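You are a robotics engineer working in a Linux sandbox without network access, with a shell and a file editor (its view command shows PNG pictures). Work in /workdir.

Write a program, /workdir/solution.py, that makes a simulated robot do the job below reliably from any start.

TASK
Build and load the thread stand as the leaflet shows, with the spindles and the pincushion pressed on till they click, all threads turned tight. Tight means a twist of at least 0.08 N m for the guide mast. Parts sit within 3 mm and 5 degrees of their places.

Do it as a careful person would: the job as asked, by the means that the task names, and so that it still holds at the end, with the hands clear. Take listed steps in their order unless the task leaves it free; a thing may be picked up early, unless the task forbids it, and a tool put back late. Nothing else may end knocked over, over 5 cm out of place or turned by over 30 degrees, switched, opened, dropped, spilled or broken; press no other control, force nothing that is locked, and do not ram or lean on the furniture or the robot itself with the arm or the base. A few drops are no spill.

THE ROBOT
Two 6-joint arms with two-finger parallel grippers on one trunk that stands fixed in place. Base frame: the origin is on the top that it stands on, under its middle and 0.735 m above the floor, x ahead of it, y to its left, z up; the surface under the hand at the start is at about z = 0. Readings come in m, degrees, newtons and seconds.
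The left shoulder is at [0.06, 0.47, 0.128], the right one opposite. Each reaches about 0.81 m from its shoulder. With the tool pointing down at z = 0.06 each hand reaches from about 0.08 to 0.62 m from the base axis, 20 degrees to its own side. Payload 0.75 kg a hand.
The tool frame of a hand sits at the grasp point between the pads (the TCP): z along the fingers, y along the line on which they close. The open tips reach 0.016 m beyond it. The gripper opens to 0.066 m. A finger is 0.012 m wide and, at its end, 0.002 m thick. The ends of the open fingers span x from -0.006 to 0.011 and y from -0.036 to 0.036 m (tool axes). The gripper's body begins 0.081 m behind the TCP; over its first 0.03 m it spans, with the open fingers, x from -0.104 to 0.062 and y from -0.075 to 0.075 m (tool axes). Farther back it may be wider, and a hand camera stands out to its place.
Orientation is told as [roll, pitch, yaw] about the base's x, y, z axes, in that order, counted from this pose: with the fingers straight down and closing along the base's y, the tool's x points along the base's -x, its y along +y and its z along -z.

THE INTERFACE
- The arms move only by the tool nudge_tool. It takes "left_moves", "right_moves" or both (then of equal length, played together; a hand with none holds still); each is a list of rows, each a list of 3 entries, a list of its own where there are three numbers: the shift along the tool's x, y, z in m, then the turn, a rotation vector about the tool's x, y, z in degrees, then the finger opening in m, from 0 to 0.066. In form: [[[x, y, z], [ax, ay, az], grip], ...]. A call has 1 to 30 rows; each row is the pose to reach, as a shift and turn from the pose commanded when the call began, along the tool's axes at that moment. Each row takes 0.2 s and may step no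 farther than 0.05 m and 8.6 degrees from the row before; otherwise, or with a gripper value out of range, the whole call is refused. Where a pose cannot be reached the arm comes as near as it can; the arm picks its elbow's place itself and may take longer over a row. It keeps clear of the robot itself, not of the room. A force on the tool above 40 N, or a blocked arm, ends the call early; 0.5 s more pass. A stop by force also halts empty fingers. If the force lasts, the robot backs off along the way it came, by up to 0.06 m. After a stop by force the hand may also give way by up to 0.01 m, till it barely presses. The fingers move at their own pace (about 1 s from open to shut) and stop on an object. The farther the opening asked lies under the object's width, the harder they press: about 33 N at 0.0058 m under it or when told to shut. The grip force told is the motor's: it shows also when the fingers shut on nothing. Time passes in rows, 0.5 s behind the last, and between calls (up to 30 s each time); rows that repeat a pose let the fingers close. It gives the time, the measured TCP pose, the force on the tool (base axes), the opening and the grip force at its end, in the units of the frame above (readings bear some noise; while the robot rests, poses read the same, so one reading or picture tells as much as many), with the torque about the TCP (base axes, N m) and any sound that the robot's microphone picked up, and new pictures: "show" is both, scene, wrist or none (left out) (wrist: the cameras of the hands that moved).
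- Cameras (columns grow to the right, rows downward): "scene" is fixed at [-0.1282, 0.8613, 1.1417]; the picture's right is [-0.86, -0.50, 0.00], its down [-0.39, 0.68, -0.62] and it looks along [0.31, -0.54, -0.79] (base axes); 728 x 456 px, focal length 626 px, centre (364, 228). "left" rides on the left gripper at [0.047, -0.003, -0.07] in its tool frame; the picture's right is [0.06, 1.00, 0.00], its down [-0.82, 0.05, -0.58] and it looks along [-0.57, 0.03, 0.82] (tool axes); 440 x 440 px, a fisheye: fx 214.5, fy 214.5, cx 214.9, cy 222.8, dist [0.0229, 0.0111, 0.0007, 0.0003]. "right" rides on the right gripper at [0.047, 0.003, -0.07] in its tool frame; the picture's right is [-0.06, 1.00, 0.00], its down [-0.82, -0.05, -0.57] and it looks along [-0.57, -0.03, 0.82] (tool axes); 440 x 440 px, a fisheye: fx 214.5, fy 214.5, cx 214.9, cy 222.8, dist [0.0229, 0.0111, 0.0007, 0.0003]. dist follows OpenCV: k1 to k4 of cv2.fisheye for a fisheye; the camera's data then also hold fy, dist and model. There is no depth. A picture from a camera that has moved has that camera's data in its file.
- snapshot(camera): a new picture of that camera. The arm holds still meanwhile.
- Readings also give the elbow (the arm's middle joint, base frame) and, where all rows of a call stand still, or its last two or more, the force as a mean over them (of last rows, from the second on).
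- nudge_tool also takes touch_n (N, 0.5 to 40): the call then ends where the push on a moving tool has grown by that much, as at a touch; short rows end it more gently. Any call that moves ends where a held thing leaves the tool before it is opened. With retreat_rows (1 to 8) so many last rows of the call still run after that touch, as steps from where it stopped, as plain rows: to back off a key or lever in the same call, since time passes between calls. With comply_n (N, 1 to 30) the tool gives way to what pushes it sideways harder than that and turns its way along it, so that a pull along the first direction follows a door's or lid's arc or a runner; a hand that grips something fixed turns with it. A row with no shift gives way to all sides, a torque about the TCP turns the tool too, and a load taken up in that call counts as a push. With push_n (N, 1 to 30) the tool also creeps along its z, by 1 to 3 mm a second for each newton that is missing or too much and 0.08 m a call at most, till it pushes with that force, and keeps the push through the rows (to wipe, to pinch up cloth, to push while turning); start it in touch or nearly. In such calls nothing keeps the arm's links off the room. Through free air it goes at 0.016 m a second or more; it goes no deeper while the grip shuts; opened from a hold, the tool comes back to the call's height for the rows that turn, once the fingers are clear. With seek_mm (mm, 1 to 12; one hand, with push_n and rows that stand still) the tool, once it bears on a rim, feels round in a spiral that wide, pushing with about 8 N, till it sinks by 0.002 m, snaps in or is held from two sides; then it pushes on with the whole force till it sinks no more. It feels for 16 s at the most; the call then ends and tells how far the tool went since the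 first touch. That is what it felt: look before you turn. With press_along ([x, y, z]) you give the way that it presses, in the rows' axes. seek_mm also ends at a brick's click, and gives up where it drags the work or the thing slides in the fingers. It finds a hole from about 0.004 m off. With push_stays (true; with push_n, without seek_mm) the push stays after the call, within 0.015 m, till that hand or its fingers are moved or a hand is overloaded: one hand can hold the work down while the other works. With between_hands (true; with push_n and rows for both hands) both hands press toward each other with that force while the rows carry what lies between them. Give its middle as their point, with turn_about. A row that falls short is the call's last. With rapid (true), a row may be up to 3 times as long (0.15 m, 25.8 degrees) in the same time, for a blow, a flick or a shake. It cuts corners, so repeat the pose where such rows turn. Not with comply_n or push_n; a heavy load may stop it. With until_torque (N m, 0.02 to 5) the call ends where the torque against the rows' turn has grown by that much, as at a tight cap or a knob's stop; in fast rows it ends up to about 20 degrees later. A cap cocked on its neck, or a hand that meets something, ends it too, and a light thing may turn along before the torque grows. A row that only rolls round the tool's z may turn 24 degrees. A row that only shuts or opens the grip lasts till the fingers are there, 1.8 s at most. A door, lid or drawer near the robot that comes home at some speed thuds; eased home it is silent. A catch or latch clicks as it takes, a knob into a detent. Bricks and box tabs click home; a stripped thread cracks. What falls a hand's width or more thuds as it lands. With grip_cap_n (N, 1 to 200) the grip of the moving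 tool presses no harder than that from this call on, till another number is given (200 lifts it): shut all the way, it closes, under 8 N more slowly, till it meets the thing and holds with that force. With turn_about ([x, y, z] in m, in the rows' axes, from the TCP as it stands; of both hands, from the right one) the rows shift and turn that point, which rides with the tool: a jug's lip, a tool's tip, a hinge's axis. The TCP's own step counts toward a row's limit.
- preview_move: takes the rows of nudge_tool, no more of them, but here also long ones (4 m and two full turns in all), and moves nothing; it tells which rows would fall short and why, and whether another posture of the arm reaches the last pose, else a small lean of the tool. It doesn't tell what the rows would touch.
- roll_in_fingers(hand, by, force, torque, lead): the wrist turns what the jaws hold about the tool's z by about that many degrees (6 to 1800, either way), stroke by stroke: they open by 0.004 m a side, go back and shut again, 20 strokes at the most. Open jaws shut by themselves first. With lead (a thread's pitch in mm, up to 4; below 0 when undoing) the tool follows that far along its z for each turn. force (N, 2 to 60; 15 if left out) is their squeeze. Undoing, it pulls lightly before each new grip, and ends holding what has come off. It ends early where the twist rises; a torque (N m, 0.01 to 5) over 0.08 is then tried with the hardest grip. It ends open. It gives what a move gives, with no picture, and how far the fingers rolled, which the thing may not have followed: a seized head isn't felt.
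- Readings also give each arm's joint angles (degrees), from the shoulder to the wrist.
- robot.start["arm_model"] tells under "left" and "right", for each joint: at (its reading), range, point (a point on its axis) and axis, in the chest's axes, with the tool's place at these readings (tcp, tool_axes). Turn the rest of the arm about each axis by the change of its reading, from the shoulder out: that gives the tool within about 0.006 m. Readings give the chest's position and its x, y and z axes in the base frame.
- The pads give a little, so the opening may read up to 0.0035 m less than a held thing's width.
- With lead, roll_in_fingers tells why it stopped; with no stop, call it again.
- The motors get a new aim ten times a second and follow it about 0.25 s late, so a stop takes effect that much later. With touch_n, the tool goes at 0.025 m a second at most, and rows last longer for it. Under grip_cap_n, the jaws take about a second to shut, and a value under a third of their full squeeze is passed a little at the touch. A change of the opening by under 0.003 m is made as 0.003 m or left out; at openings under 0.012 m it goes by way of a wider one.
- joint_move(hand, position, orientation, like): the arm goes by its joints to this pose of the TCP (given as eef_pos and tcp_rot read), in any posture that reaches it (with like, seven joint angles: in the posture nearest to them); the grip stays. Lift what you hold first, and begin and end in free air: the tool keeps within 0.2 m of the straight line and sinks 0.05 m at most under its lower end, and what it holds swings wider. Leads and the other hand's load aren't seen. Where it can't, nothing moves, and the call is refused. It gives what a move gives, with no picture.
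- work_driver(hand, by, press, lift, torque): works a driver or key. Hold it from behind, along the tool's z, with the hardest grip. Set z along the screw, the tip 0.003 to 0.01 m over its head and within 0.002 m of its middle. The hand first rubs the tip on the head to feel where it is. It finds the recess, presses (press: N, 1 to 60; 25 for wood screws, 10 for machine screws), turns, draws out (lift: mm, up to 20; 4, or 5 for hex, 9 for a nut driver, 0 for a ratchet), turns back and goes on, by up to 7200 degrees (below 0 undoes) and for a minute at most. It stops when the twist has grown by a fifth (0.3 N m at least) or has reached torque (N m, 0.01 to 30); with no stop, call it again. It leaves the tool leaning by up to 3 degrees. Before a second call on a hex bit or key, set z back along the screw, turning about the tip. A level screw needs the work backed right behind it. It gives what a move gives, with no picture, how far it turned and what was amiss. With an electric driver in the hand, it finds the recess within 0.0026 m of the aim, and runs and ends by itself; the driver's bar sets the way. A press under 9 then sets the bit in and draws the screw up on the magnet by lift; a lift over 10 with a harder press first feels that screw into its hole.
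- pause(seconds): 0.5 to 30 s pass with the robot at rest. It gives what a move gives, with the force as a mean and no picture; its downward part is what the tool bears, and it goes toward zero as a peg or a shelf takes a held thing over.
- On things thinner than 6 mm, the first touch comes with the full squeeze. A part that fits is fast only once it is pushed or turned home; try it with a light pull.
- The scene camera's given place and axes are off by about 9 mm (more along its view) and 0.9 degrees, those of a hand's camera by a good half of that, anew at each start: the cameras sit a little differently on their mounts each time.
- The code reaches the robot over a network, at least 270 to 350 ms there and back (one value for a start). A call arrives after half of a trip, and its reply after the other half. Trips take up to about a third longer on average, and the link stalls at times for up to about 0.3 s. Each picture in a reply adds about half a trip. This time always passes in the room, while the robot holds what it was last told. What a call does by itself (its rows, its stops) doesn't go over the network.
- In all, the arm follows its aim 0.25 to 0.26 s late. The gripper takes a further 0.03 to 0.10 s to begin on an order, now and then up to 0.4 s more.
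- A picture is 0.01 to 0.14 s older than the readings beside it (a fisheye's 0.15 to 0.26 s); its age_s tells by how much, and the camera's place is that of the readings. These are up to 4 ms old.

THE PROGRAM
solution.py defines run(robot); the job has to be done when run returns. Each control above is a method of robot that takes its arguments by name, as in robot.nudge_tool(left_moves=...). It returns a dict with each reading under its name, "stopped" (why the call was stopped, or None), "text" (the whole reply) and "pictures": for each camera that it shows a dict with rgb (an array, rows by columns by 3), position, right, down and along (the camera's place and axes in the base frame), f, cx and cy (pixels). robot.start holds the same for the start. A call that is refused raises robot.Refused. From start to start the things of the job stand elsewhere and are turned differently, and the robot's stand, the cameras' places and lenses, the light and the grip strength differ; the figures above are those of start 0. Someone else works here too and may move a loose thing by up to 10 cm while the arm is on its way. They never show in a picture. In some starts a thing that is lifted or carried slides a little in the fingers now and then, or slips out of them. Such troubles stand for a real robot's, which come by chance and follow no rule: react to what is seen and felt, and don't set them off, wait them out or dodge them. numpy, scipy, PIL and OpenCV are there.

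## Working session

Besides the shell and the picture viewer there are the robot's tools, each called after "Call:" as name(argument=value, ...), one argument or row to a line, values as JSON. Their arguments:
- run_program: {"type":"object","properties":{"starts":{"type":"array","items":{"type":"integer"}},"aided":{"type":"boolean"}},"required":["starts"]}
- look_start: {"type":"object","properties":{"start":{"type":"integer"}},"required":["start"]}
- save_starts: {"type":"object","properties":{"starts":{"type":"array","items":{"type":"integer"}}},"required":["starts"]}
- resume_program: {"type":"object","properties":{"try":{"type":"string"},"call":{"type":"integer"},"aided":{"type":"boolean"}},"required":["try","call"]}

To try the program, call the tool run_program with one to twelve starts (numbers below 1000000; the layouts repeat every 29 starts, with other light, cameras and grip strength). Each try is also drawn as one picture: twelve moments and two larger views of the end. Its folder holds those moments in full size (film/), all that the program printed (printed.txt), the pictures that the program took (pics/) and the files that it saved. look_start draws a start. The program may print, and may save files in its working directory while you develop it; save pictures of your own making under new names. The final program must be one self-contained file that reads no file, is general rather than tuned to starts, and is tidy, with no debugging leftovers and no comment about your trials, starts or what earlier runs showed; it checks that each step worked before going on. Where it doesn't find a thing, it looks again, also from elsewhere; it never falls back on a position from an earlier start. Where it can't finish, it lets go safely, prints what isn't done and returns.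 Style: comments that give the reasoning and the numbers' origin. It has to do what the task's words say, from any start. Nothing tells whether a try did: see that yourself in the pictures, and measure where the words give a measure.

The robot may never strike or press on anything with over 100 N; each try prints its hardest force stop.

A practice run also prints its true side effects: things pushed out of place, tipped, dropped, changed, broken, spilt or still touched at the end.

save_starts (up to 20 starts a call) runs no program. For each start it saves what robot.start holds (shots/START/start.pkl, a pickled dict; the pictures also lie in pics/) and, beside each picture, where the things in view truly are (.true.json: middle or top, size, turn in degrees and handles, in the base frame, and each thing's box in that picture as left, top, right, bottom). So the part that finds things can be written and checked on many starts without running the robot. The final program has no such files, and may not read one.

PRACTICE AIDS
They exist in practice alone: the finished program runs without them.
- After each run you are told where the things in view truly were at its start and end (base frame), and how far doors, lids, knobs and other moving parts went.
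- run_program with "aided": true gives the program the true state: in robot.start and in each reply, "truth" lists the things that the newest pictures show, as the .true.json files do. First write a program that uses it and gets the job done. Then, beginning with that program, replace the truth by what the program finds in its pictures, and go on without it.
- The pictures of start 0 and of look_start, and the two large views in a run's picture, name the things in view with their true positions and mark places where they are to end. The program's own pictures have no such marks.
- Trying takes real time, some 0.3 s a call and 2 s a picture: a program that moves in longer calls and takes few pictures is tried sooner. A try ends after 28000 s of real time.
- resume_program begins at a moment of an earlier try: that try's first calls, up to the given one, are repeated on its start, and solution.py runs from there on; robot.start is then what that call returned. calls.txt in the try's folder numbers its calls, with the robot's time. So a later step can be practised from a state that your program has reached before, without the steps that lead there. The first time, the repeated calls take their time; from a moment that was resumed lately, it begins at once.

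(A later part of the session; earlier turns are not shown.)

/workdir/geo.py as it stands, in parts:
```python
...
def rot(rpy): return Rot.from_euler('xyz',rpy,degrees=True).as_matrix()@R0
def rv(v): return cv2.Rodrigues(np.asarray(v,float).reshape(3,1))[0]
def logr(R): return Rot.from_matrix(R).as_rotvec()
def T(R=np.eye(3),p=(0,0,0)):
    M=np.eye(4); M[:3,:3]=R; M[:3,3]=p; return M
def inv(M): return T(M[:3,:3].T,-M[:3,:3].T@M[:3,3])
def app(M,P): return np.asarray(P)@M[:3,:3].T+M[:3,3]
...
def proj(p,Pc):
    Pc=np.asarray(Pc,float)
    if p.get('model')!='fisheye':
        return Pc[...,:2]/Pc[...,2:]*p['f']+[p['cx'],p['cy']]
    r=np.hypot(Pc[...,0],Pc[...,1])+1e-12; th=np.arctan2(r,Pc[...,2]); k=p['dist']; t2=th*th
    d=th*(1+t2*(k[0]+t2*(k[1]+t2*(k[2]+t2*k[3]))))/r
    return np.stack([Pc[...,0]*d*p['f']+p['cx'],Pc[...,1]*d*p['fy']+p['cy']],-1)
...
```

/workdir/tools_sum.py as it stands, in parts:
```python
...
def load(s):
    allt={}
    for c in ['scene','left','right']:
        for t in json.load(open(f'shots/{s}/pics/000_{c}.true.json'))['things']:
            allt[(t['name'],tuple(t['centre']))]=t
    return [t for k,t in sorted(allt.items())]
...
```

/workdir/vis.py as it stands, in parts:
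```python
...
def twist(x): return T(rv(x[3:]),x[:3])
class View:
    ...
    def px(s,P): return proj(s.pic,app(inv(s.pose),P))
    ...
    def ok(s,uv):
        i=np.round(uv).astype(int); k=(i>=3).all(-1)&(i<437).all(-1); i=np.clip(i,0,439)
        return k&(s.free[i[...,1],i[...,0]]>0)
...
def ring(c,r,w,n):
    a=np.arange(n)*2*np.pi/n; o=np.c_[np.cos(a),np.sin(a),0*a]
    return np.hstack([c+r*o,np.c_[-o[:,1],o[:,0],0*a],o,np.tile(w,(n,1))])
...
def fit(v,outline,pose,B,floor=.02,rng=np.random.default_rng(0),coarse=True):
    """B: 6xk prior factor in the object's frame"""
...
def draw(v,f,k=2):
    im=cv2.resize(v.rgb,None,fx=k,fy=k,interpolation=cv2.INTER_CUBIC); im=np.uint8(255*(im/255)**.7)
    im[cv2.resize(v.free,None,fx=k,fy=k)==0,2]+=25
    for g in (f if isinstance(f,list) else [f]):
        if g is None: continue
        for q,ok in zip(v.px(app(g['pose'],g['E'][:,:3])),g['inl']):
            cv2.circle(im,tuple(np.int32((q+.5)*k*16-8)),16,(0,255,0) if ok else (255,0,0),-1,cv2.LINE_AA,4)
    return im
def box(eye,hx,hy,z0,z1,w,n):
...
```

View /workdir/v/m.png

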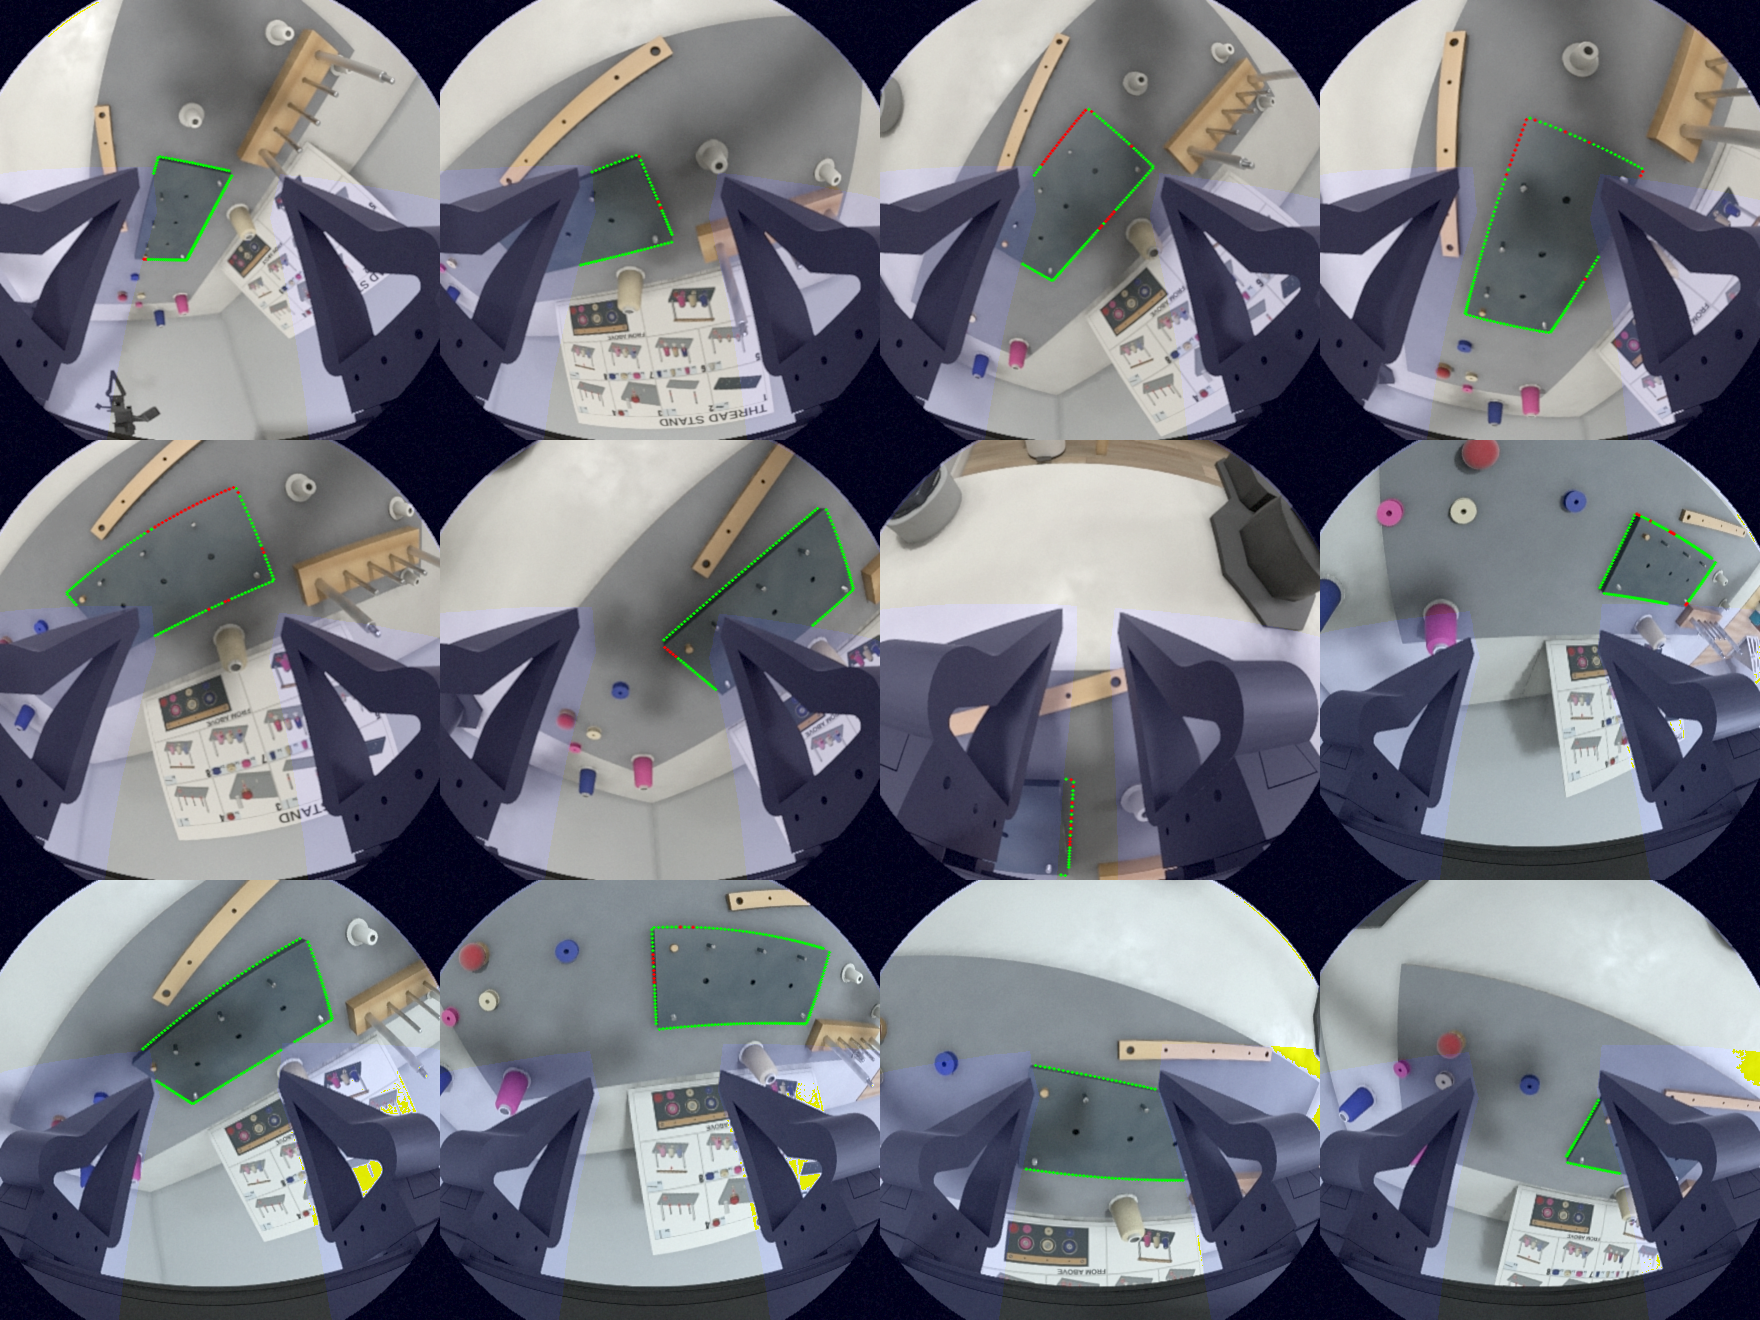

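```bash
cd /workdir; cat > t2.py <<'E'
import pickle,numpy as np,cv2
from vis import *
np.set_printoptions(precision=2,suppress=True,linewidth=200)
V=[]
for s,base in((3,T(rv([0,0,-np.pi/2]),[.38,.05,.009])),(21,T(rv([0,0,-np.pi/2]),[.38,.05,.009]))):
  st,L=pickle.load(open(f'runs/005_start{s}/log.pkl','rb'))
  def bo(eye): return np.vstack(box(eye,.13,.065,0,.012,[1,0,0],.005))
  for h,c,r in [l for l in L if l[2]['pictures']]:
    v=View(r['pictures'][h],T(rot(r[h+'_tcp_rot']),r[h+'_eef_pos']),r[h+'_width'])
    A=inv(base)@v.tool; R,p=A[:3,:3],A[:3,3]; K=np.cross(np.eye(3),p)
    Ad=np.block([[R,K@R],[0*R,R]]); B=Ad@np.diag([.008]*3+[.045]*3)
    f=fit(v,bo,base,B)
    if f and f['n']>105 and f['frac']>.9: v.pose=inv(f['pose'])@v.pose; v.s=s; V.append(v)
print(len(V))
def ortho(V,z,xr,yr,res):
    X,Y=np.meshgrid(np.arange(*xr,res),np.arange(*yr,res)[::-1]); P=np.dstack([X,Y,0*X+z]); acc=[]
    for v in V:
        uv=v.px(P).astype(np.float32); im=cv2.remap(v.rgb,uv[...,0],uv[...,1],cv2.INTER_LINEAR).astype(float); im[~v.ok(uv)]=np.nan; acc.append(im)
    return np.nan_to_num(np.nanmedian(acc,0))
out=[np.uint8(np.clip(ortho(V,z,(-.14,.14),(-.075,.075),.0003)*2,0,255)) for z in(.012,.021,.029)]
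m=ortho([v for v in V if v.s==3],0,(-.5,.55),(-.3,.3),.0012); m=np.uint8(cv2.resize(m,(out[0].shape[1],out[0].shape[0])))
cv2.imwrite('v/m.png',np.vstack([np.hstack(out[:2]),np.hstack([out[2],m])])[:,:,::-1]); print(out[0].shape)
E
time python3 t2.py 2>&1 | grep -v -i warn
```

```text
  return np.nan_to_num(np.nanmedian(acc,0))
34
(500, 934, 3)
real	0m19.470s
user	0m19.172s
sys	0m3.851s
```

View /workdir/v/m.png

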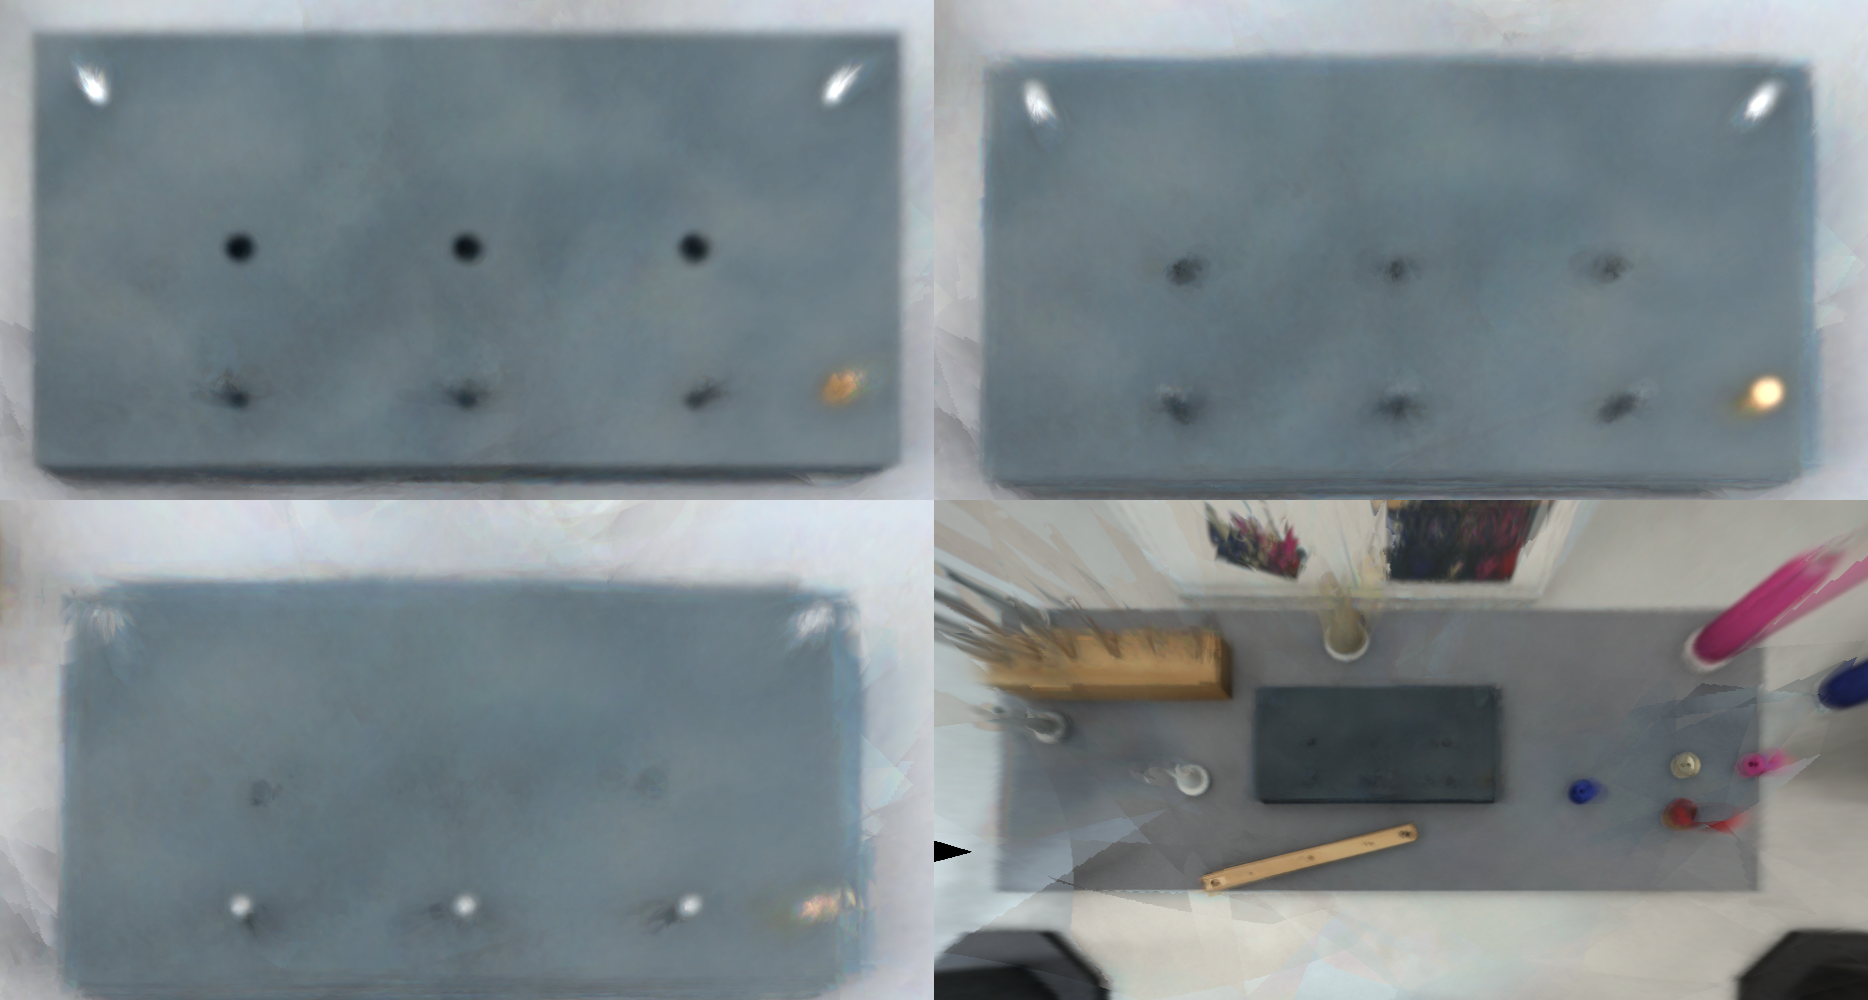

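```bash
cd /workdir; cat > t3.py <<'E'
import pickle,numpy as np,cv2
from vis import *
np.set_printoptions(precision=2,suppress=True,linewidth=200)
bases={3:(.38,.05,-90),21:(.38,.05,-90),0:(.399,-.003,-179),12:(.379,-.02,-177)}
S=list(bases)
# geometry: thick, edge bias(px), hole x, hole y, hole r, mat hx, mat hy, then per start mat x,y,yaw in base frame
def planar(x,y,a,z=0): return T(rv([0,0,a]),[x,y,z])
g=[.012,0,.068,0,.004,.43,.18,0]
for s in S:
    b=planar(*bases[s][:2],np.radians(bases[s][2])); m=inv(b)@planar(.38,.05,-np.pi/2); g+=[m[0,3],m[1,3],np.arctan2(m[1,0],m[0,0])]
g=np.array(g)
def outline(eye,g,s,mat=True):
    E=box(eye,.13,.065,0,g[0],[1,0,0],.005)+[ring([k*g[2],g[3],g[0]],g[4],[.33]*3,10) for k in(-1,0,1)]
    E=np.vstack(E); kind=np.zeros(len(E))
    if mat:
        M=planar(*g[8+3*S.index(s):][:3]); F=np.vstack(box(app(inv(M),eye),.43,.18,-.009,0,[.3]*3,.01)); F[:,:2]*=[g[5]/.43,g[6]/.18]
        F[:,:3]=app(M,F[:,:3]); F[:,3:6]=F[:,3:6]@M[:3,:3].T; F[:,6:9]=F[:,6:9]@M[:3,:3].T; E=np.vstack([E,F]); kind=np.r_[kind,np.ones(len(F))]
    return np.c_[E,np.arange(len(E)),kind]
def adj(A):
    R,p=A[:3,:3],A[:3,3]; K=np.cross(np.eye(3),p); return np.block([[R,K@R],[0*R,R]])
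V=[]
for s in S:
  base=planar(*bases[s][:2],np.radians(bases[s][2]),.009)
  st,L=pickle.load(open(f'runs/005_start{s}/log.pkl','rb'))
  for k,(h,c,r) in enumerate(L):
    if not r['pictures'] or r[h+'_width']<.06: continue
    v=View(r['pictures'][h],T(rot(r[h+'_tcp_rot']),r[h+'_eef_pos']),r[h+'_width'])
    v.B=adj(inv(base)@v.tool)@np.diag([.008]*3+[.045]*3)
    f=fit(v,lambda e:outline(e,g,s,False),base,v.B)
    v.s=s;v.h=h;v.r={a:b for a,b in r.items() if a not in('pictures','truth')};v.base=base;v.cmd=c;v.prev=L[k-1][2][h+'_joint angles'];v.model=st['arm_model'][h]
    if f and f['n']>70 and f['frac']>.7: v.bp=f['pose']; V.append(v)
print(len(V))
for it in range(6):
    H=np.eye(len(g))*1e2; b=np.zeros(len(g)); rr=[]
    for v in V:
        f=fit(v,lambda e:outline(e,g,v.s),v.bp,v.B*.25,coarse=it<3); v.bp=f['pose']; v.f=f
        eye=app(inv(v.bp),v.pose[:3,3]); idx=f['E'][:,12].astype(int); n=f['nrm']
        F=lambda g,x:(v.px(app(v.bp@twist(x),outline(eye,g,v.s)[idx,:3]))*n).sum(1)+np.where(f['E'][:,13]>0,g[7],g[1])*1e3
        f0=F(g,np.zeros(6)); r=(f['meas']*n).sum(1)-f0
        act=list(range(8))+[8+3*S.index(v.s)+k for k in range(3)]
        Jg=np.zeros((len(r),len(g)))
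        for k in act: Jg[:,k]=(F(g+np.eye(len(g))[k]*1e-6,np.zeros(6))-f0)/1e-6
        Jp=np.stack([(F(g,e*1e-6)-f0)/1e-6 for e in np.eye(6)],1); w=(f['w']>0)/(1+(r/(2 if it<3 else .5))**2)**2
        A=Jp.T*w; Q=np.linalg.solve(A@Jp,np.c_[A@Jg,A@r]); Jr=Jg-Jp@Q[:,:-1]; r2=r-Jp@Q[:,-1]
        H+=(Jr.T*w)@Jr; b+=(Jr.T*w)@r2; rr.append(np.sqrt((w*r2**2).sum()/w.sum())); v.bp2=v.bp@twist(Q[:,-1]); v.info=A@Jp/.3**2
    g=g+np.linalg.solve(H,b); print(g*1e3,np.mean(rr),np.mean([v.f['frac'] for v in V]))
for s in S:
    M=planar(*bases[s][:2],np.radians(bases[s][2]))@planar(*g[8+3*S.index(s):][:3]); print(s,M[:2,3]*1e3,np.degrees(np.arctan2(M[1,0],M[0,0])))
pickle.dump([dict(s=v.s,h=v.h,r=v.r,tool=v.tool,cam=v.pose,true=v.base@inv(v.bp2)@v.pose,base=v.base,info=v.info,frac=v.f['frac'],n=v.f['n'],cmd=v.cmd,prev=v.prev,model=v.model) for v in V],open('cal.pkl','wb'))
ims=[draw(v,v.f,1) for v in V[::12][:12]]
cv2.imwrite('v/m.png',np.vstack([np.hstack(ims[i:i+4]) for i in(0,4,8)])[:,:,::-1])
E
export OMP_NUM_THREADS=1; time python3 t3.py
```

```text
147
[  12.36   -0.28   67.74    0.1     3.84  429.06  179.97   -0.5    -0.4     1.15   -2.01   -0.24    0.78   -0.41   17.74  -56.71 1551.41   -4.38  -70.27 1519.21] 0.3705279008225504 0.6824925983512904
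[  12.58   -0.27   67.73    0.13    3.74  428.84  179.83   -0.55   -0.6     2.26   -3.64   -0.13    1.61   -0.08   17.46  -57.7  1550.83   -3.98  -70.48 1519.86] 0.3483046624535412 0.6996924538995029
[  12.7    -0.27   67.73    0.13    3.72  428.43  179.57   -0.55   -0.04    3.04   -4.83   -0.09    2.33    0.86   17.25  -58.54 1550.24   -3.54  -70.37 1520.01] 0.34641796476599 0.7085618438159956
[  12.87   -0.21   67.79    0.12    3.63  428.87  179.69   -0.55   -0.34    3.66   -4.86    0.05    2.95    1.44   16.9   -58.44 1549.92   -3.53  -70.76 1519.01] 0.20592068691828147 0.7150117830729016
[  12.93   -0.19   67.83    0.12    3.59  429.2   179.75   -0.59   -0.66    4.14   -5.16    0.08    3.47    1.76   16.58  -58.68 1549.6    -3.2   -71.5  1516.8 ] 0.19636538020539865 0.717521035004133
[  12.96   -0.18   67.85    0.12    3.57  429.52  179.74   -0.61   -0.78    4.54   -5.14    0.02    3.98    2.46   16.33  -59.02 1549.27   -2.8   -72.71 1514.02] 0.19530784233877244 0.7215611529551348
3 [384.54  50.78] -90.2943814264614
21 [383.98  49.98] -89.85876795682958
0 [381.64  55.73] -90.2336140468602
12 [377.99  52.75] -90.2531598448642
real	0m40.120s
user	0m38.227s
sys	0m1.864s
```

```bash
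cd /workdir; cat >> t3.py <<'E'
pickle.dump((V,g),open('V.pkl','wb'))
E
sed -i 's/for it in range(6):/for it in range(3):/' t3.py; export OMP_NUM_THREADS=1; python3 t3.py >/dev/null; cat > t4.py <<'E'
exec(open('t3.py').read().split('V=[]')[0])
V,g=pickle.load(open('V.pkl','rb'))
g=np.r_[g,np.zeros(8)]
def px(v,P,g):
    p=dict(v.pic); e=g[-8:]; p['f']=p['f']*(1+e[0]); p['fy']=p['fy']*(1+e[0]); p['cx']+=e[1]*1e3; p['cy']+=e[2]*1e3; p['dist']=p['dist']+[e[3],0,0,0]
    return proj(p,app(inv(v.pose),P))
for outer in range(3):
  for v in V:
    v.f=fit(v,lambda e:outline(e,g,v.s),v.bp,v.B*.5,coarse=True); v.bp=v.f['pose']
  for it in range(5):
    H=np.eye(len(g))*1e2; b=np.zeros(len(g)); rr=[]
    for v in V:
        f=v.f; eye=app(inv(v.bp),v.pose[:3,3]); idx=f['E'][:,12].astype(int); n=f['nrm']
        F=lambda g,x:(px(v,app(v.bp@twist(x),outline(eye,g,v.s)[idx,:3]),g)*n).sum(1)+np.where(f['E'][:,13]>0,g[7],g[1])*1e3
        f0=F(g,np.zeros(6)); r=(f['meas']*n).sum(1)-f0
        act=list(range(8))+[8+3*S.index(v.s)+k for k in range(3)]+[len(g)-8+k for k in range(4)]
        Jg=np.zeros((len(r),len(g)))
        for k in act: Jg[:,k]=(F(g+np.eye(len(g))[k]*1e-6,np.zeros(6))-f0)/1e-6
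        Jp=np.stack([(F(g,e*1e-6)-f0)/1e-6 for e in np.eye(6)],1); w=(f['w']>0)/(1+(r/(2 if it<3 else .7))**2)**2
        A=Jp.T*w; Q=np.linalg.solve(A@Jp,np.c_[A@Jg,A@r]); Jr=Jg-Jp@Q[:,:-1]; r2=r-Jp@Q[:,-1]
        H+=(Jr.T*w)@Jr; b+=(Jr.T*w)@r2; rr.append(np.sqrt((w*r2**2).sum()/w.sum())); v.Q=Q; v.info=A@Jp/.3**2
    dg=np.linalg.solve(H,b); g=g+dg
    for v in V: v.bp=v.bp@twist(v.Q[:,-1]-v.Q[:,:-1]@dg)
  print(g*1e3,np.mean(rr),np.mean([v.f['frac'] for v in V]))
pickle.dump([dict(s=v.s,h=v.h,r=v.r,tool=v.tool,cam=v.pose,true=v.base@inv(v.bp)@v.pose,base=v.base,info=v.info,frac=v.f['frac'],n=v.f['n'],cmd=v.cmd,prev=v.prev,model=v.model) for v in V],open('cal.pkl','wb'))
ims=[draw(v,v.f,1) for v in V[::12][:12]]
cv2.imwrite('v/m.png',np.vstack([np.hstack(ims[i:i+4]) for i in(0,4,8)])[:,:,::-1])
E
time python3 t4.py
```

```text
[  12.68   -0.27   67.76    0.2     3.68  429.52  179.37   -0.81   -1.05    4.31   -6.97   -1.25    3.7     4.86   16.73  -62.35 1547.23   -2.56  -70.69 1520.3    -2.42   -0.32    0.2     1.8
    0.      0.      0.      0.  ] 0.23864288741208248 0.7186143092259211
[  12.86   -0.23   67.78    0.19    3.64  430.36  179.17   -0.8    -0.89    5.45   -7.69   -2.61    5.55    6.5    16.47  -63.47 1545.43   -1.61  -71.26 1520.1    -2.91   -0.74    0.28    2.11
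    0.      0.      0.      0.  ] 0.23679174225090602 0.7292592729994408
[  13.27   -0.28   67.77    0.17    3.72  429.01  178.15   -0.59   -0.01    6.81   -6.     -2.53    7.63    3.7    16.82  -63.52 1543.53    0.96  -71.48 1516.76   -1.02   -0.53    0.16    2.07
    0.      0.      0.      0.  ] 0.22539416545545046 0.7394987384000071
real	0m31.967s
user	0m31.099s
sys	0m0.864s
```

View /workdir/v/m.png

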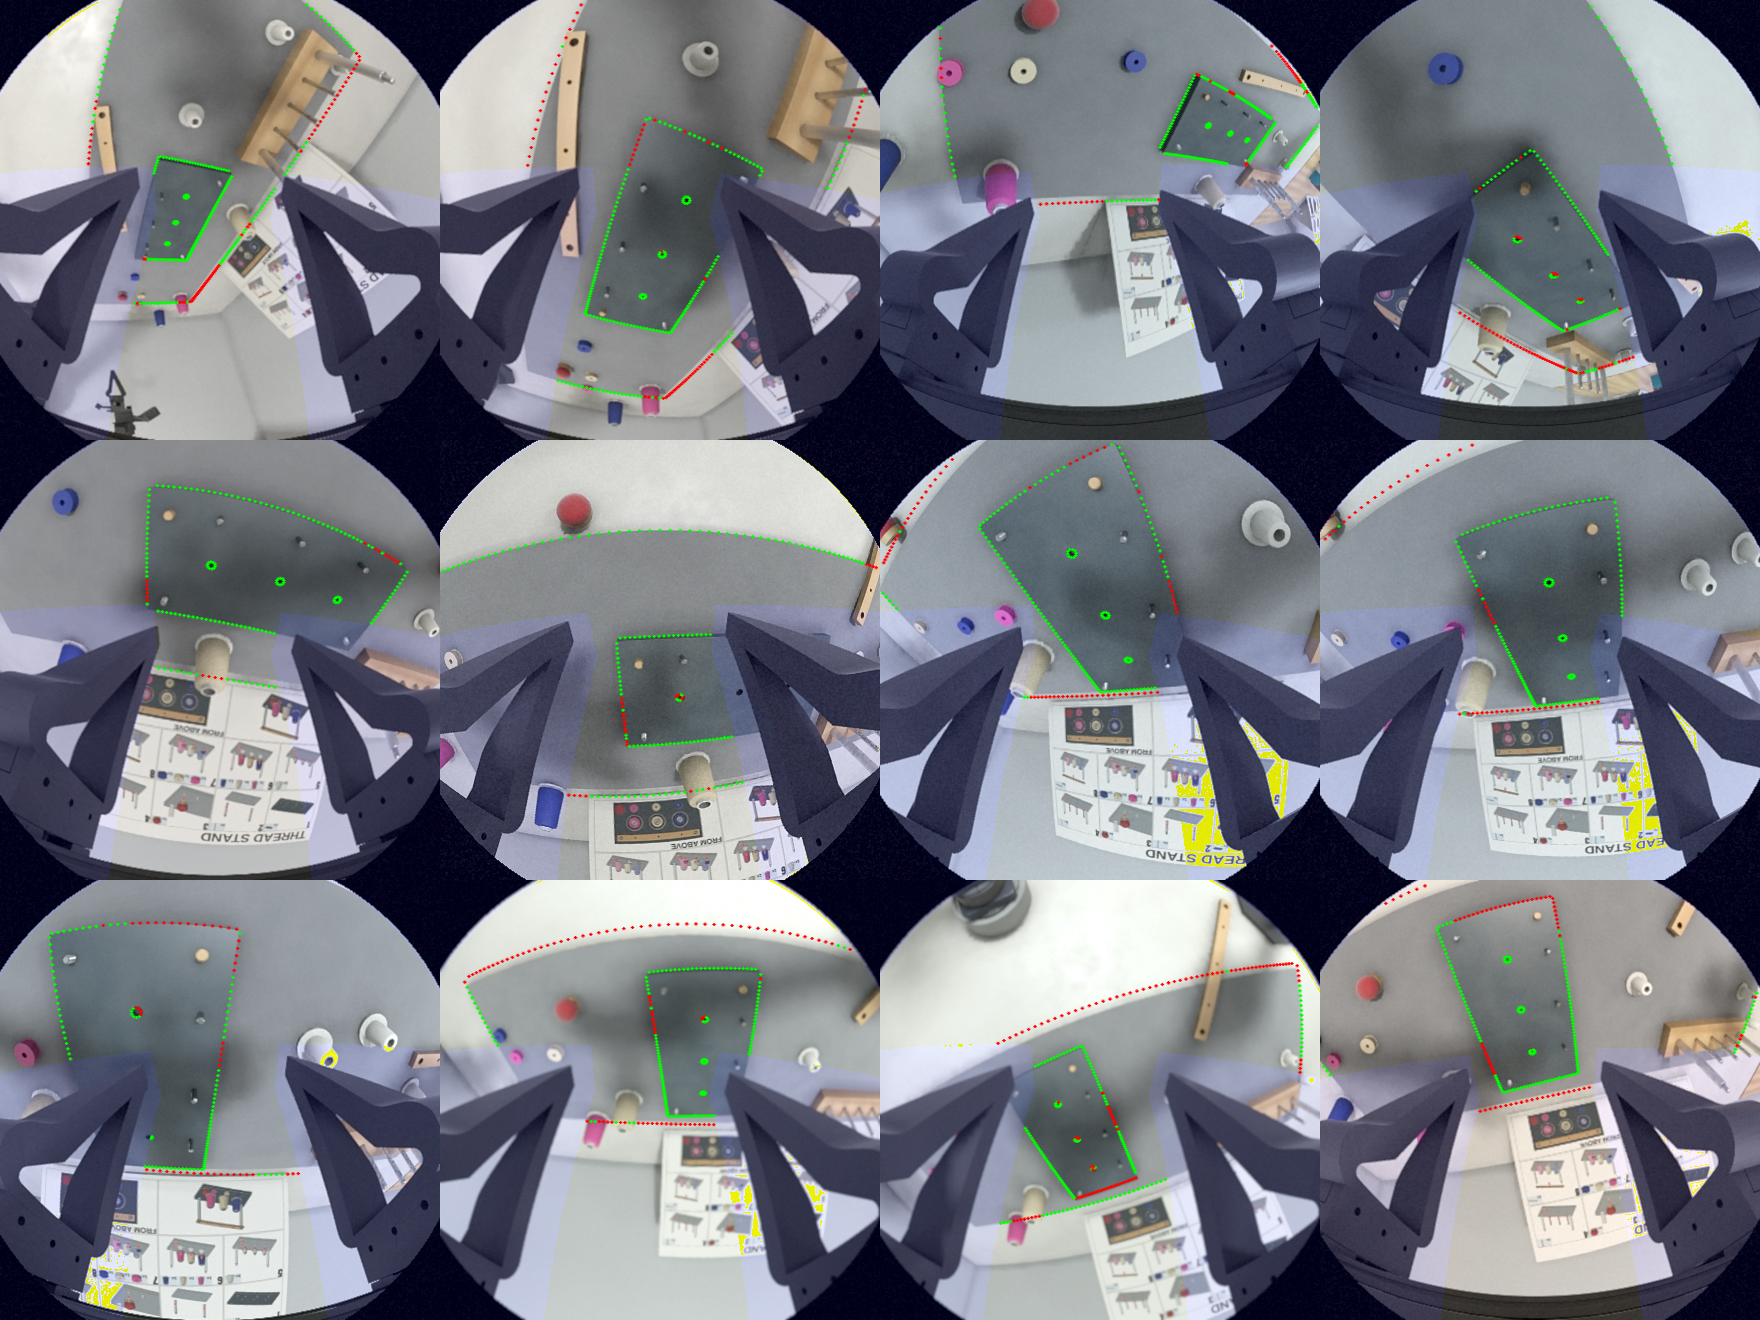

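```bash
cd /workdir; sed -i 's/g=\[.012,0,.068,0,.004,.43,.18,0\]/g=[.013,0,.068,0,.004,.43,.17,0]/' t3.py; export OMP_NUM_THREADS=1; python3 t3.py | tail -5; python3 t4.py
cat > t5.py <<'E'
import pickle,numpy as np
from vis import *
from scipy.optimize import least_squares
np.set_printoptions(precision=2,suppress=True,linewidth=220)
D=pickle.load(open('cal.pkl','rb'))
JJ=[0,1,3,4,5,6]
def fk(m,q):
    M=T(p=[0,0,.128]); ax=[];pt=[]
    for j in JJ:
        a=np.array(m['axis'][j]); a=a/np.linalg.norm(a); p=np.array(m['point'][j]); R=rv(a*np.radians(q[j]-m['at'][j]))
        ax.append(M[:3,:3]@a); pt.append(app(M,p)); M=M@T(R,p-R@p)
    return M@T(np.array(m['tool_axes']).T,m['tcp']),np.array(ax),np.array(pt)
def adj(A):
    R,p=A[:3,:3],A[:3,3]; K=np.cross(np.eye(3),p); return np.block([[R,K@R],[0*R,R]])
def lg(M): return np.r_[M[:3,3],logr(M[:3,:3])]
if __name__=='__main__':
  for s in(3,21,0,12):
    for h in('left','right'):
        G=[d for d in D if d['s']==s and d['h']==h and d['frac']>.8]
        F=[fk(d['model'],d['r'][h+'_joint angles']) for d in G]
        print(s,h,len(G),'fk err',np.abs([lg(inv(f[0])@d['tool']) for f,d in zip(F,G)]).max(0)*1e3)
        def res(x,raw=False):
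            out=[]
            for d,(M,ax,pt) in zip(G,F):
                E=np.eye(4)
                for a,p,dq in zip(ax,pt,x[:6]): R=rv(a*dq); E=E@T(R,p-R@p)
                C=E@d['cam']@twist(x[6:12])
                e=lg(inv(d['base'])@C@inv(d['true'])@d['base'])
                if raw: out.append(lg(inv(E@d['tool'])@d['true']@inv(C)@E@d['tool']))
                else:
                    A=adj(inv(d['base'])@d['tool']); S=np.linalg.inv(d['info'])+A@np.diag([.0005]*3+[.002]*3)**2@A.T
                    out.append(np.linalg.solve(np.linalg.cholesky(S),e))
            return np.array(out) if raw else np.r_[np.ravel(out),x/([.05]*6+[.005]*3+[.005]*3)]
        r=least_squares(res,np.zeros(12),loss='soft_l1'); e=res(r.x,True)
        print('  dq',np.degrees(r.x[:6]),'cam',r.x[6:9]*1e3,np.degrees(r.x[9:]),'rms mm',e[:,:3].std(0)*1e3,'deg',np.degrees(e[:,3:].std(0)))
E
python3 t5.py
```

```text
[  13.48   -0.29   67.81   -0.09    3.74  428.02  168.88   -0.15   -0.03   -0.26   -0.27   -0.21   -0.39   -0.06   18.56  -53.31 1557.88   -4.49  -69.38 1521.25] 0.25291760259438534 0.905553327097987
3 [379.74  50.03] -90.01564818280741
21 [379.61  50.21] -90.00327710110408
0 [379.51  49.98] -89.74000748325382
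12 [379.86  49.52] -89.83899927849453
[  13.4    -0.25   67.89   -0.08    3.66  428.61  168.84   -0.01   -0.16   -0.28   -0.13   -0.45   -0.37    0.24   18.58  -53.48 1557.67   -4.45  -69.69 1521.25   -2.49   -0.2    -0.96    0.15
    0.      0.      0.      0.  ] 0.17953553526945892 0.9045188866342576
[  13.39   -0.26   67.89   -0.08    3.66  428.64  168.85   -0.02   -0.17   -0.28   -0.08   -0.45   -0.36    0.24   18.58  -53.49 1557.67   -4.45  -69.71 1521.26   -2.47   -0.2    -0.98    0.12
    0.      0.      0.      0.  ] 0.17948068867387307 0.905866887451441
[  13.39   -0.26   67.89   -0.08    3.66  428.64  168.84   -0.01   -0.17   -0.28   -0.1    -0.46   -0.36    0.24   18.58  -53.5  1557.66   -4.45  -69.71 1521.26   -2.48   -0.21   -0.97    0.13
    0.      0.      0.      0.  ] 0.17937737782440363 0.9065169435519871
3 left 22 fk err [0.34 0.4  0.71 2.09 1.63 2.07]
  dq [ 1.78  0.66 -0.18 -4.52 -0.81 -0.38] cam [1.45 6.83 1.4 ] [ 0.11 -0.18 -0.12] rms mm [0.91 0.92 0.92] deg [0.19 0.16 0.09]
3 right 15 fk err [0.57 0.47 0.72 1.28 1.64 1.99]
  dq [ 1.34  0.1  -0.11 -1.71 -1.78  2.29] cam [  0.82  -3.45 -17.11] [-0.16  0.02  0.03] rms mm [1.45 1.22 0.45] deg [0.24 0.27 0.12]
21 left 22 fk err [0.68 0.39 0.47 1.97 1.65 1.6 ]
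  dq [-0.26 -0.77  1.02  1.66 -1.61 -0.16] cam [-4.9  -1.44 -5.84] [ 0.18 -0.21 -0.12] rms mm [0.52 0.79 0.51] deg [0.16 0.12 0.07]
21 right 12 fk err [0.58 0.44 0.69 2.37 1.92 1.97]
  dq [-1.8   0.49 -0.5   3.    2.61  2.53] cam [1.77 2.93 9.7 ] [-0.11 -0.38 -0.16] rms mm [0.93 0.78 1.04] deg [0.18 0.18 0.07]
0 left 21 fk err [0.53 0.69 0.51 1.56 2.33 2.62]
  dq [ 0.91 -0.25  0.54 -1.58 -1.61 -1.89] cam [-4.82 -4.31 10.21] [0.09 0.31 0.23] rms mm [0.8  0.67 0.47] deg [0.13 0.09 0.06]
0 right 14 fk err [0.53 0.48 0.37 1.21 2.1  1.9 ]
  dq [-0.25  0.25 -0.38  0.92  0.39  2.99] cam [-1.96  1.93 -0.86] [0.11 0.62 0.35] rms mm [0.54 1.17 0.8 ] deg [0.22 0.18 0.13]
12 left 17 fk err [0.46 0.51 0.38 2.29 1.44 1.53]
  dq [-0.44 -0.21  0.21  1.15  0.01  1.37] cam [ 2.1  -2.71  7.84] [0.58 0.14 0.07] rms mm [0.56 1.01 1.01] deg [0.15 0.16 0.09]
12 right 14 fk err [0.6  0.64 0.59 1.39 2.52 1.62]
  dq [-0.34  0.39 -0.54  0.72  0.56 -2.57] cam [-0.06  0.86 -7.36] [-0.06 -0.09 -0.08] rms mm [0.56 1.43 0.48] deg [0.24 0.18 0.07]
```

```bash
cd /workdir; cat > t6.py <<'E'
from t5 import *
G=[d for d in D if d['frac']>.8]
keys=sorted(set((d['s'],d['h']) for d in G)); nk=len(keys)
def feats(d):
    M,ax,pt=fk(d['model'],d['r'][d['h']+'_joint angles'])
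    coms=[((pt[1]+pt[2])/2+.3*(pt[2]-pt[1])/2,.8,1),((pt[2]+pt[3])/2,.35,2),((pt[3]+pt[4])/2,.4,3),(pt[4]+.08*M[:3,2]-.01*M[:3,0],.65,5)]
    tau=np.array([sum(ax[j]@np.cross(c-pt[j],[0,0,-9.81*m]) for c,m,k in coms if k>=j) for j in range(6)])
    dq=(np.array(d['r'][d['h']+'_joint angles'])-d['prev'])[JJ]
    return M,ax,pt,tau,dq
for d in G: d['F']=feats(d)
def run(mode):
    rows=[];rhs=[];raw=[]
    x=np.zeros(12*nk+18)
    for it in range(4):
        H=np.diag(np.r_[np.tile(1/np.r_[[.04]*6,[.008]*3,[.005]*3]**2,nk),np.ones(18)/.05**2]); b=-H@x; E_=[]
        for d in G:
            M,ax,pt,tau,dq=d['F']; k=keys.index((d['s'],d['h']))*12
            Phi=np.zeros((6,len(x))); Phi[:,k:k+6]=np.eye(6)
            if 'g' in mode: Phi[:,-18:-12]=np.diag(tau)
            if 's' in mode: Phi[:,-12:-6]=np.diag(np.tanh(tau/.05))
            if 'b' in mode: Phi[:,-6:]=np.diag(np.tanh(dq/2)*(abs(tau)<.15))
            E=np.eye(4)
            for a,p,q in zip(ax,pt,Phi@x): R=rv(a*q); E=E@T(R,p-R@p)
            C=E@d['cam']@twist(x[k+6:k+12]); Tt=E@d['tool']
            e=lg(inv(Tt)@d['true']@inv(C)@Tt)
            Jq=adj(inv(d['tool']))@np.c_[np.cross(pt,ax),ax].T
            J=Jq@Phi; J[:,k+6:k+12]=adj(inv(Tt)@C)
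            A=adj(inv(Tt)@d['base']); S=A@np.linalg.inv(d['info'])@A.T+Jq@Jq.T*.001**2+np.eye(6)*.0002**2
            W=np.linalg.inv(S); W/=max(1,np.sqrt(e@W@e/12)) if it else 1
            H+=J.T@W@J; b+=J.T@W@e; E_.append(np.r_[e*np.r_[[1e3]*3,[57.3]*3],np.degrees(np.linalg.solve(Jq,e))]); d['e']=E_[-1]; d['X']=inv(d['tool'])@d['cam']@twist(x[k+6:k+12])
        x=x+np.linalg.solve(H,b)
    print(mode,np.array(E_).std(0),np.degrees(x[-18:]))
    return x
if __name__=='__main__':
  for m in('','g','gs','gb','gsb'): x=run(m)
  for k,key in enumerate(keys): print(key,np.degrees(x[k*12:k*12+6]),x[k*12+6:k*12+9]*1e3,np.degrees(x[k*12+9:k*12+12]))
  for d in G[:22]: print(d['e'],d['F'][3],d['F'][4].round())
E
python3 t6.py
```

```text
 [0.85 1.   0.78 0.19 0.17 0.09 0.22 0.33 0.59 0.27 0.4  0.3 ] [0. 0. 0. 0. 0. 0. 0. 0. 0. 0. 0. 0. 0. 0. 0. 0. 0. 0.]
g [0.86 1.   0.77 0.18 0.16 0.09 0.22 0.33 0.59 0.26 0.39 0.3 ] [ 0.   -0.01  0.17 -0.32 -0.55 -2.64  0.    0.    0.    0.    0.    0.    0.    0.    0.    0.    0.    0.  ]
gs [0.86 1.   0.77 0.18 0.16 0.09 0.22 0.33 0.59 0.26 0.39 0.3 ] [ 0.   -0.01  0.19 -0.16 -0.4  -0.23  0.    0.18 -0.58 -0.02 -0.03 -0.14  0.    0.    0.    0.    0.    0.  ]
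gb [0.85 1.01 0.77 0.18 0.16 0.09 0.22 0.33 0.6  0.26 0.39 0.3 ] [ 0.   -0.01  0.17 -0.27 -0.56 -2.95  0.    0.    0.    0.    0.    0.    0.    0.    0.    0.02  0.    0.02]
gsb [0.86 1.01 0.77 0.18 0.16 0.09 0.22 0.33 0.6  0.26 0.39 0.3 ] [ 0.   -0.01  0.2  -0.22 -0.41 -0.24  0.    0.17 -0.59 -0.01 -0.03 -0.15  0.    0.    0.    0.02 -0.    0.02]
(0, 'left') [ 0.92 -0.37  0.41 -1.59 -1.51 -1.83] [-4.72 -4.52 10.26] [0.12 0.27 0.25]
(0, 'right') [-0.31  0.24 -0.39  1.01  0.32  2.79] [-1.81  2.25 -2.02] [0.05 0.51 0.43]
(3, 'left') [ 1.81  0.56 -0.1  -4.61 -0.94 -0.3 ] [1.57 7.57 0.7 ] [ 0.18 -0.23 -0.14]
(3, 'right') [ 1.35  0.08 -0.31 -1.67 -1.77  2.3 ] [  0.23  -3.65 -17.62] [-0.1  -0.07 -0.01]
(12, 'left') [-0.49 -0.27  0.07  1.2   0.05  1.3 ] [ 2.11 -2.85  7.37] [0.61 0.17 0.08]
(12, 'right') [-0.31  0.23 -0.44  0.69  0.4  -2.56] [-0.29  1.02 -7.85] [-0.03 -0.1  -0.08]
(21, 'left') [-0.25 -0.9   1.04  1.65 -1.69 -0.15] [-4.9  -1.32 -6.36] [ 0.23 -0.17 -0.13]
(21, 'right') [-1.78  0.54 -0.66  2.93  2.62  2.59] [1.5  2.76 8.71] [-0.11 -0.3  -0.15]
[-0.2  -1.07  0.54 -0.19 -0.1   0.05  0.36 -0.14  0.28 -0.25 -0.28  0.37] [ 0.    2.01  3.45  0.01  0.21 -0.01] [-12. -49.  54.  -4. -24. -80.]
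[ 0.7   0.15  0.71  0.15 -0.08 -0.    0.11 -0.14  0.4  -0.1  -0.37  0.15] [ 0.    7.03  3.19  0.16 -0.04 -0.  ] [ 33.  56. -55.  -7.  21. 127.]
[ 0.47 -0.2  -0.33  0.02 -0.01 -0.06  0.05 -0.1   0.07  0.01  0.    0.1 ] [0.   4.92 3.33 0.04 0.11 0.  ] [-21. -26.  33.  10. -17. -79.]
[ 1.32 -1.58  1.84 -0.29 -0.38  0.06  0.62 -0.01  0.38 -0.67 -0.54  0.78] [0.   4.19 3.42 0.03 0.2  0.01] [  6.  -8.   7.   3. -10.  13.]
[ 1.8  -1.48  0.77 -0.03 -0.18 -0.02  0.45 -0.18  0.37 -0.15 -0.32  0.52] [0.   3.95 3.23 0.04 0.08 0.  ] [-9. -0.  9. -2.  6. -2.]
[ 1.26 -0.98  0.3  -0.26 -0.19  0.02  0.37 -0.15  0.4  -0.47 -0.21  0.53] [ 0.    4.56  3.45  0.14  0.2  -0.01] [  2.   4. -16. -14.  -2.  -7.]
[ 0.91  1.46  0.27  0.11 -0.06  0.27  0.09 -0.37  0.65 -0.06 -0.32 -0.05] [ 0.    5.94  3.14  0.29 -0.06 -0.01] [ 26.  18.  -8. -14.  13.  63.]
[ 0.22 -0.34 -0.44  0.15  0.03 -0.04 -0.02 -0.   -0.08  0.1   0.18  0.01] [ 0.    5.48  2.94  0.01 -0.11  0.01] [ -33.   -3.   11.   23.    4. -119.]
[ 0.27  0.33 -0.78  0.16  0.07  0.07 -0.1   0.12 -0.36  0.15  0.31 -0.11] [ 0.    6.73  3.07  0.02 -0.04 -0.  ] [  6.  13. -49.   2.  29.  30.]
[-0.05 -0.6   1.24 -0.15 -0.11  0.    0.13  0.17 -0.02 -0.23 -0.12  0.19] [0.   5.84 3.42 0.08 0.18 0.01] [ 18. -15.  29.  -2. -42.  44.]
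[-0.67  1.75  0.35 -0.02  0.08 -0.   -0.08  0.35 -0.43 -0.06  0.13 -0.04] [ 0.    4.42  3.33 -0.06  0.16 -0.01] [-15. -14.  26.   6. -10. -90.]
[-1.09  1.42 -0.02 -0.17 -0.01 -0.01 -0.13  0.12 -0.29 -0.1   0.21 -0.12] [ 0.    7.22  3.44  0.15  0.2  -0.01] [ 12.  30. -39. -16.   5.  76.]
[-0.87 -0.02 -0.58  0.08  0.03 -0.08  0.01  0.21 -0.39  0.07  0.24  0.09] [ 0.    6.19  3.17 -0.01 -0.03  0.  ] [-15.  -9.  15.  14.  22. -47.]
[ 0.61 -0.35  0.57 -0.36 -0.01  0.17  0.26  0.09  0.07 -0.46  0.09  0.28] [ 0.    4.21  3.46  0.15  0.22 -0.01] [ 13. -24.  19. -14. -26.  48.]
[-0.77  1.86 -2.29  0.52  0.32  0.19 -0.32 -0.64  0.62  0.58 -0.24 -0.4 ] [ 0.    8.38  3.23  0.16  0.02 -0.01] [ 12.  56. -67.   2.  33.  19.]
[-0.24  0.43  0.38 -0.09 -0.03 -0.02 -0.02  0.04  0.02 -0.1  -0.05  0.03] [ 0.    5.74  3.13  0.04  0.06 -0.  ] [-12. -37.  63.  11. -29. -26.]
[ 0.59 -0.11 -0.73  0.09  0.07  0.02 -0.   -0.09 -0.01  0.11  0.12 -0.02] [ 0.    6.28  3.3   0.04  0.08 -0.  ] [-14.   4. -29.  -0.  22.   0.]
[-0.46  0.29  0.2  -0.05 -0.14  0.02 -0.01 -0.03  0.09 -0.13 -0.13 -0.02] [0.   7.2  3.36 0.07 0.16 0.01] [ 16.  11. -14.  -1.  -8.  19.]
[ 2.02 -0.38 -0.26  0.16 -0.13 -0.01  0.14 -0.44  0.45  0.09 -0.19  0.15] [0.   3.91 3.31 0.02 0.07 0.  ] [-28. -36.  44.   4.   3. -18.]
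[ 0.58  0.12 -0.69  0.07 -0.03  0.01  0.01 -0.17  0.11  0.04 -0.01 -0.01] [ 0.    6.38  3.23  0.03  0.01 -0.  ] [ 20.  27. -20.  -1.   0.   6.]
[-1.4   0.84  0.37  0.01  0.02 -0.1  -0.15  0.31 -0.47  0.01  0.17 -0.05] [ 0.    7.55  3.26  0.03  0.05 -0.  ] [ 12.  15. -28.   0.   8.  -6.]
[ 0.02 -0.8  -0.49 -0.14  0.32  0.17 -0.13  0.45 -0.89  0.33  0.55 -0.25] [ 0.    6.96  3.13  0.1  -0.    0.  ] [-12.  -6.  -1.  -5.   7.  68.]
```

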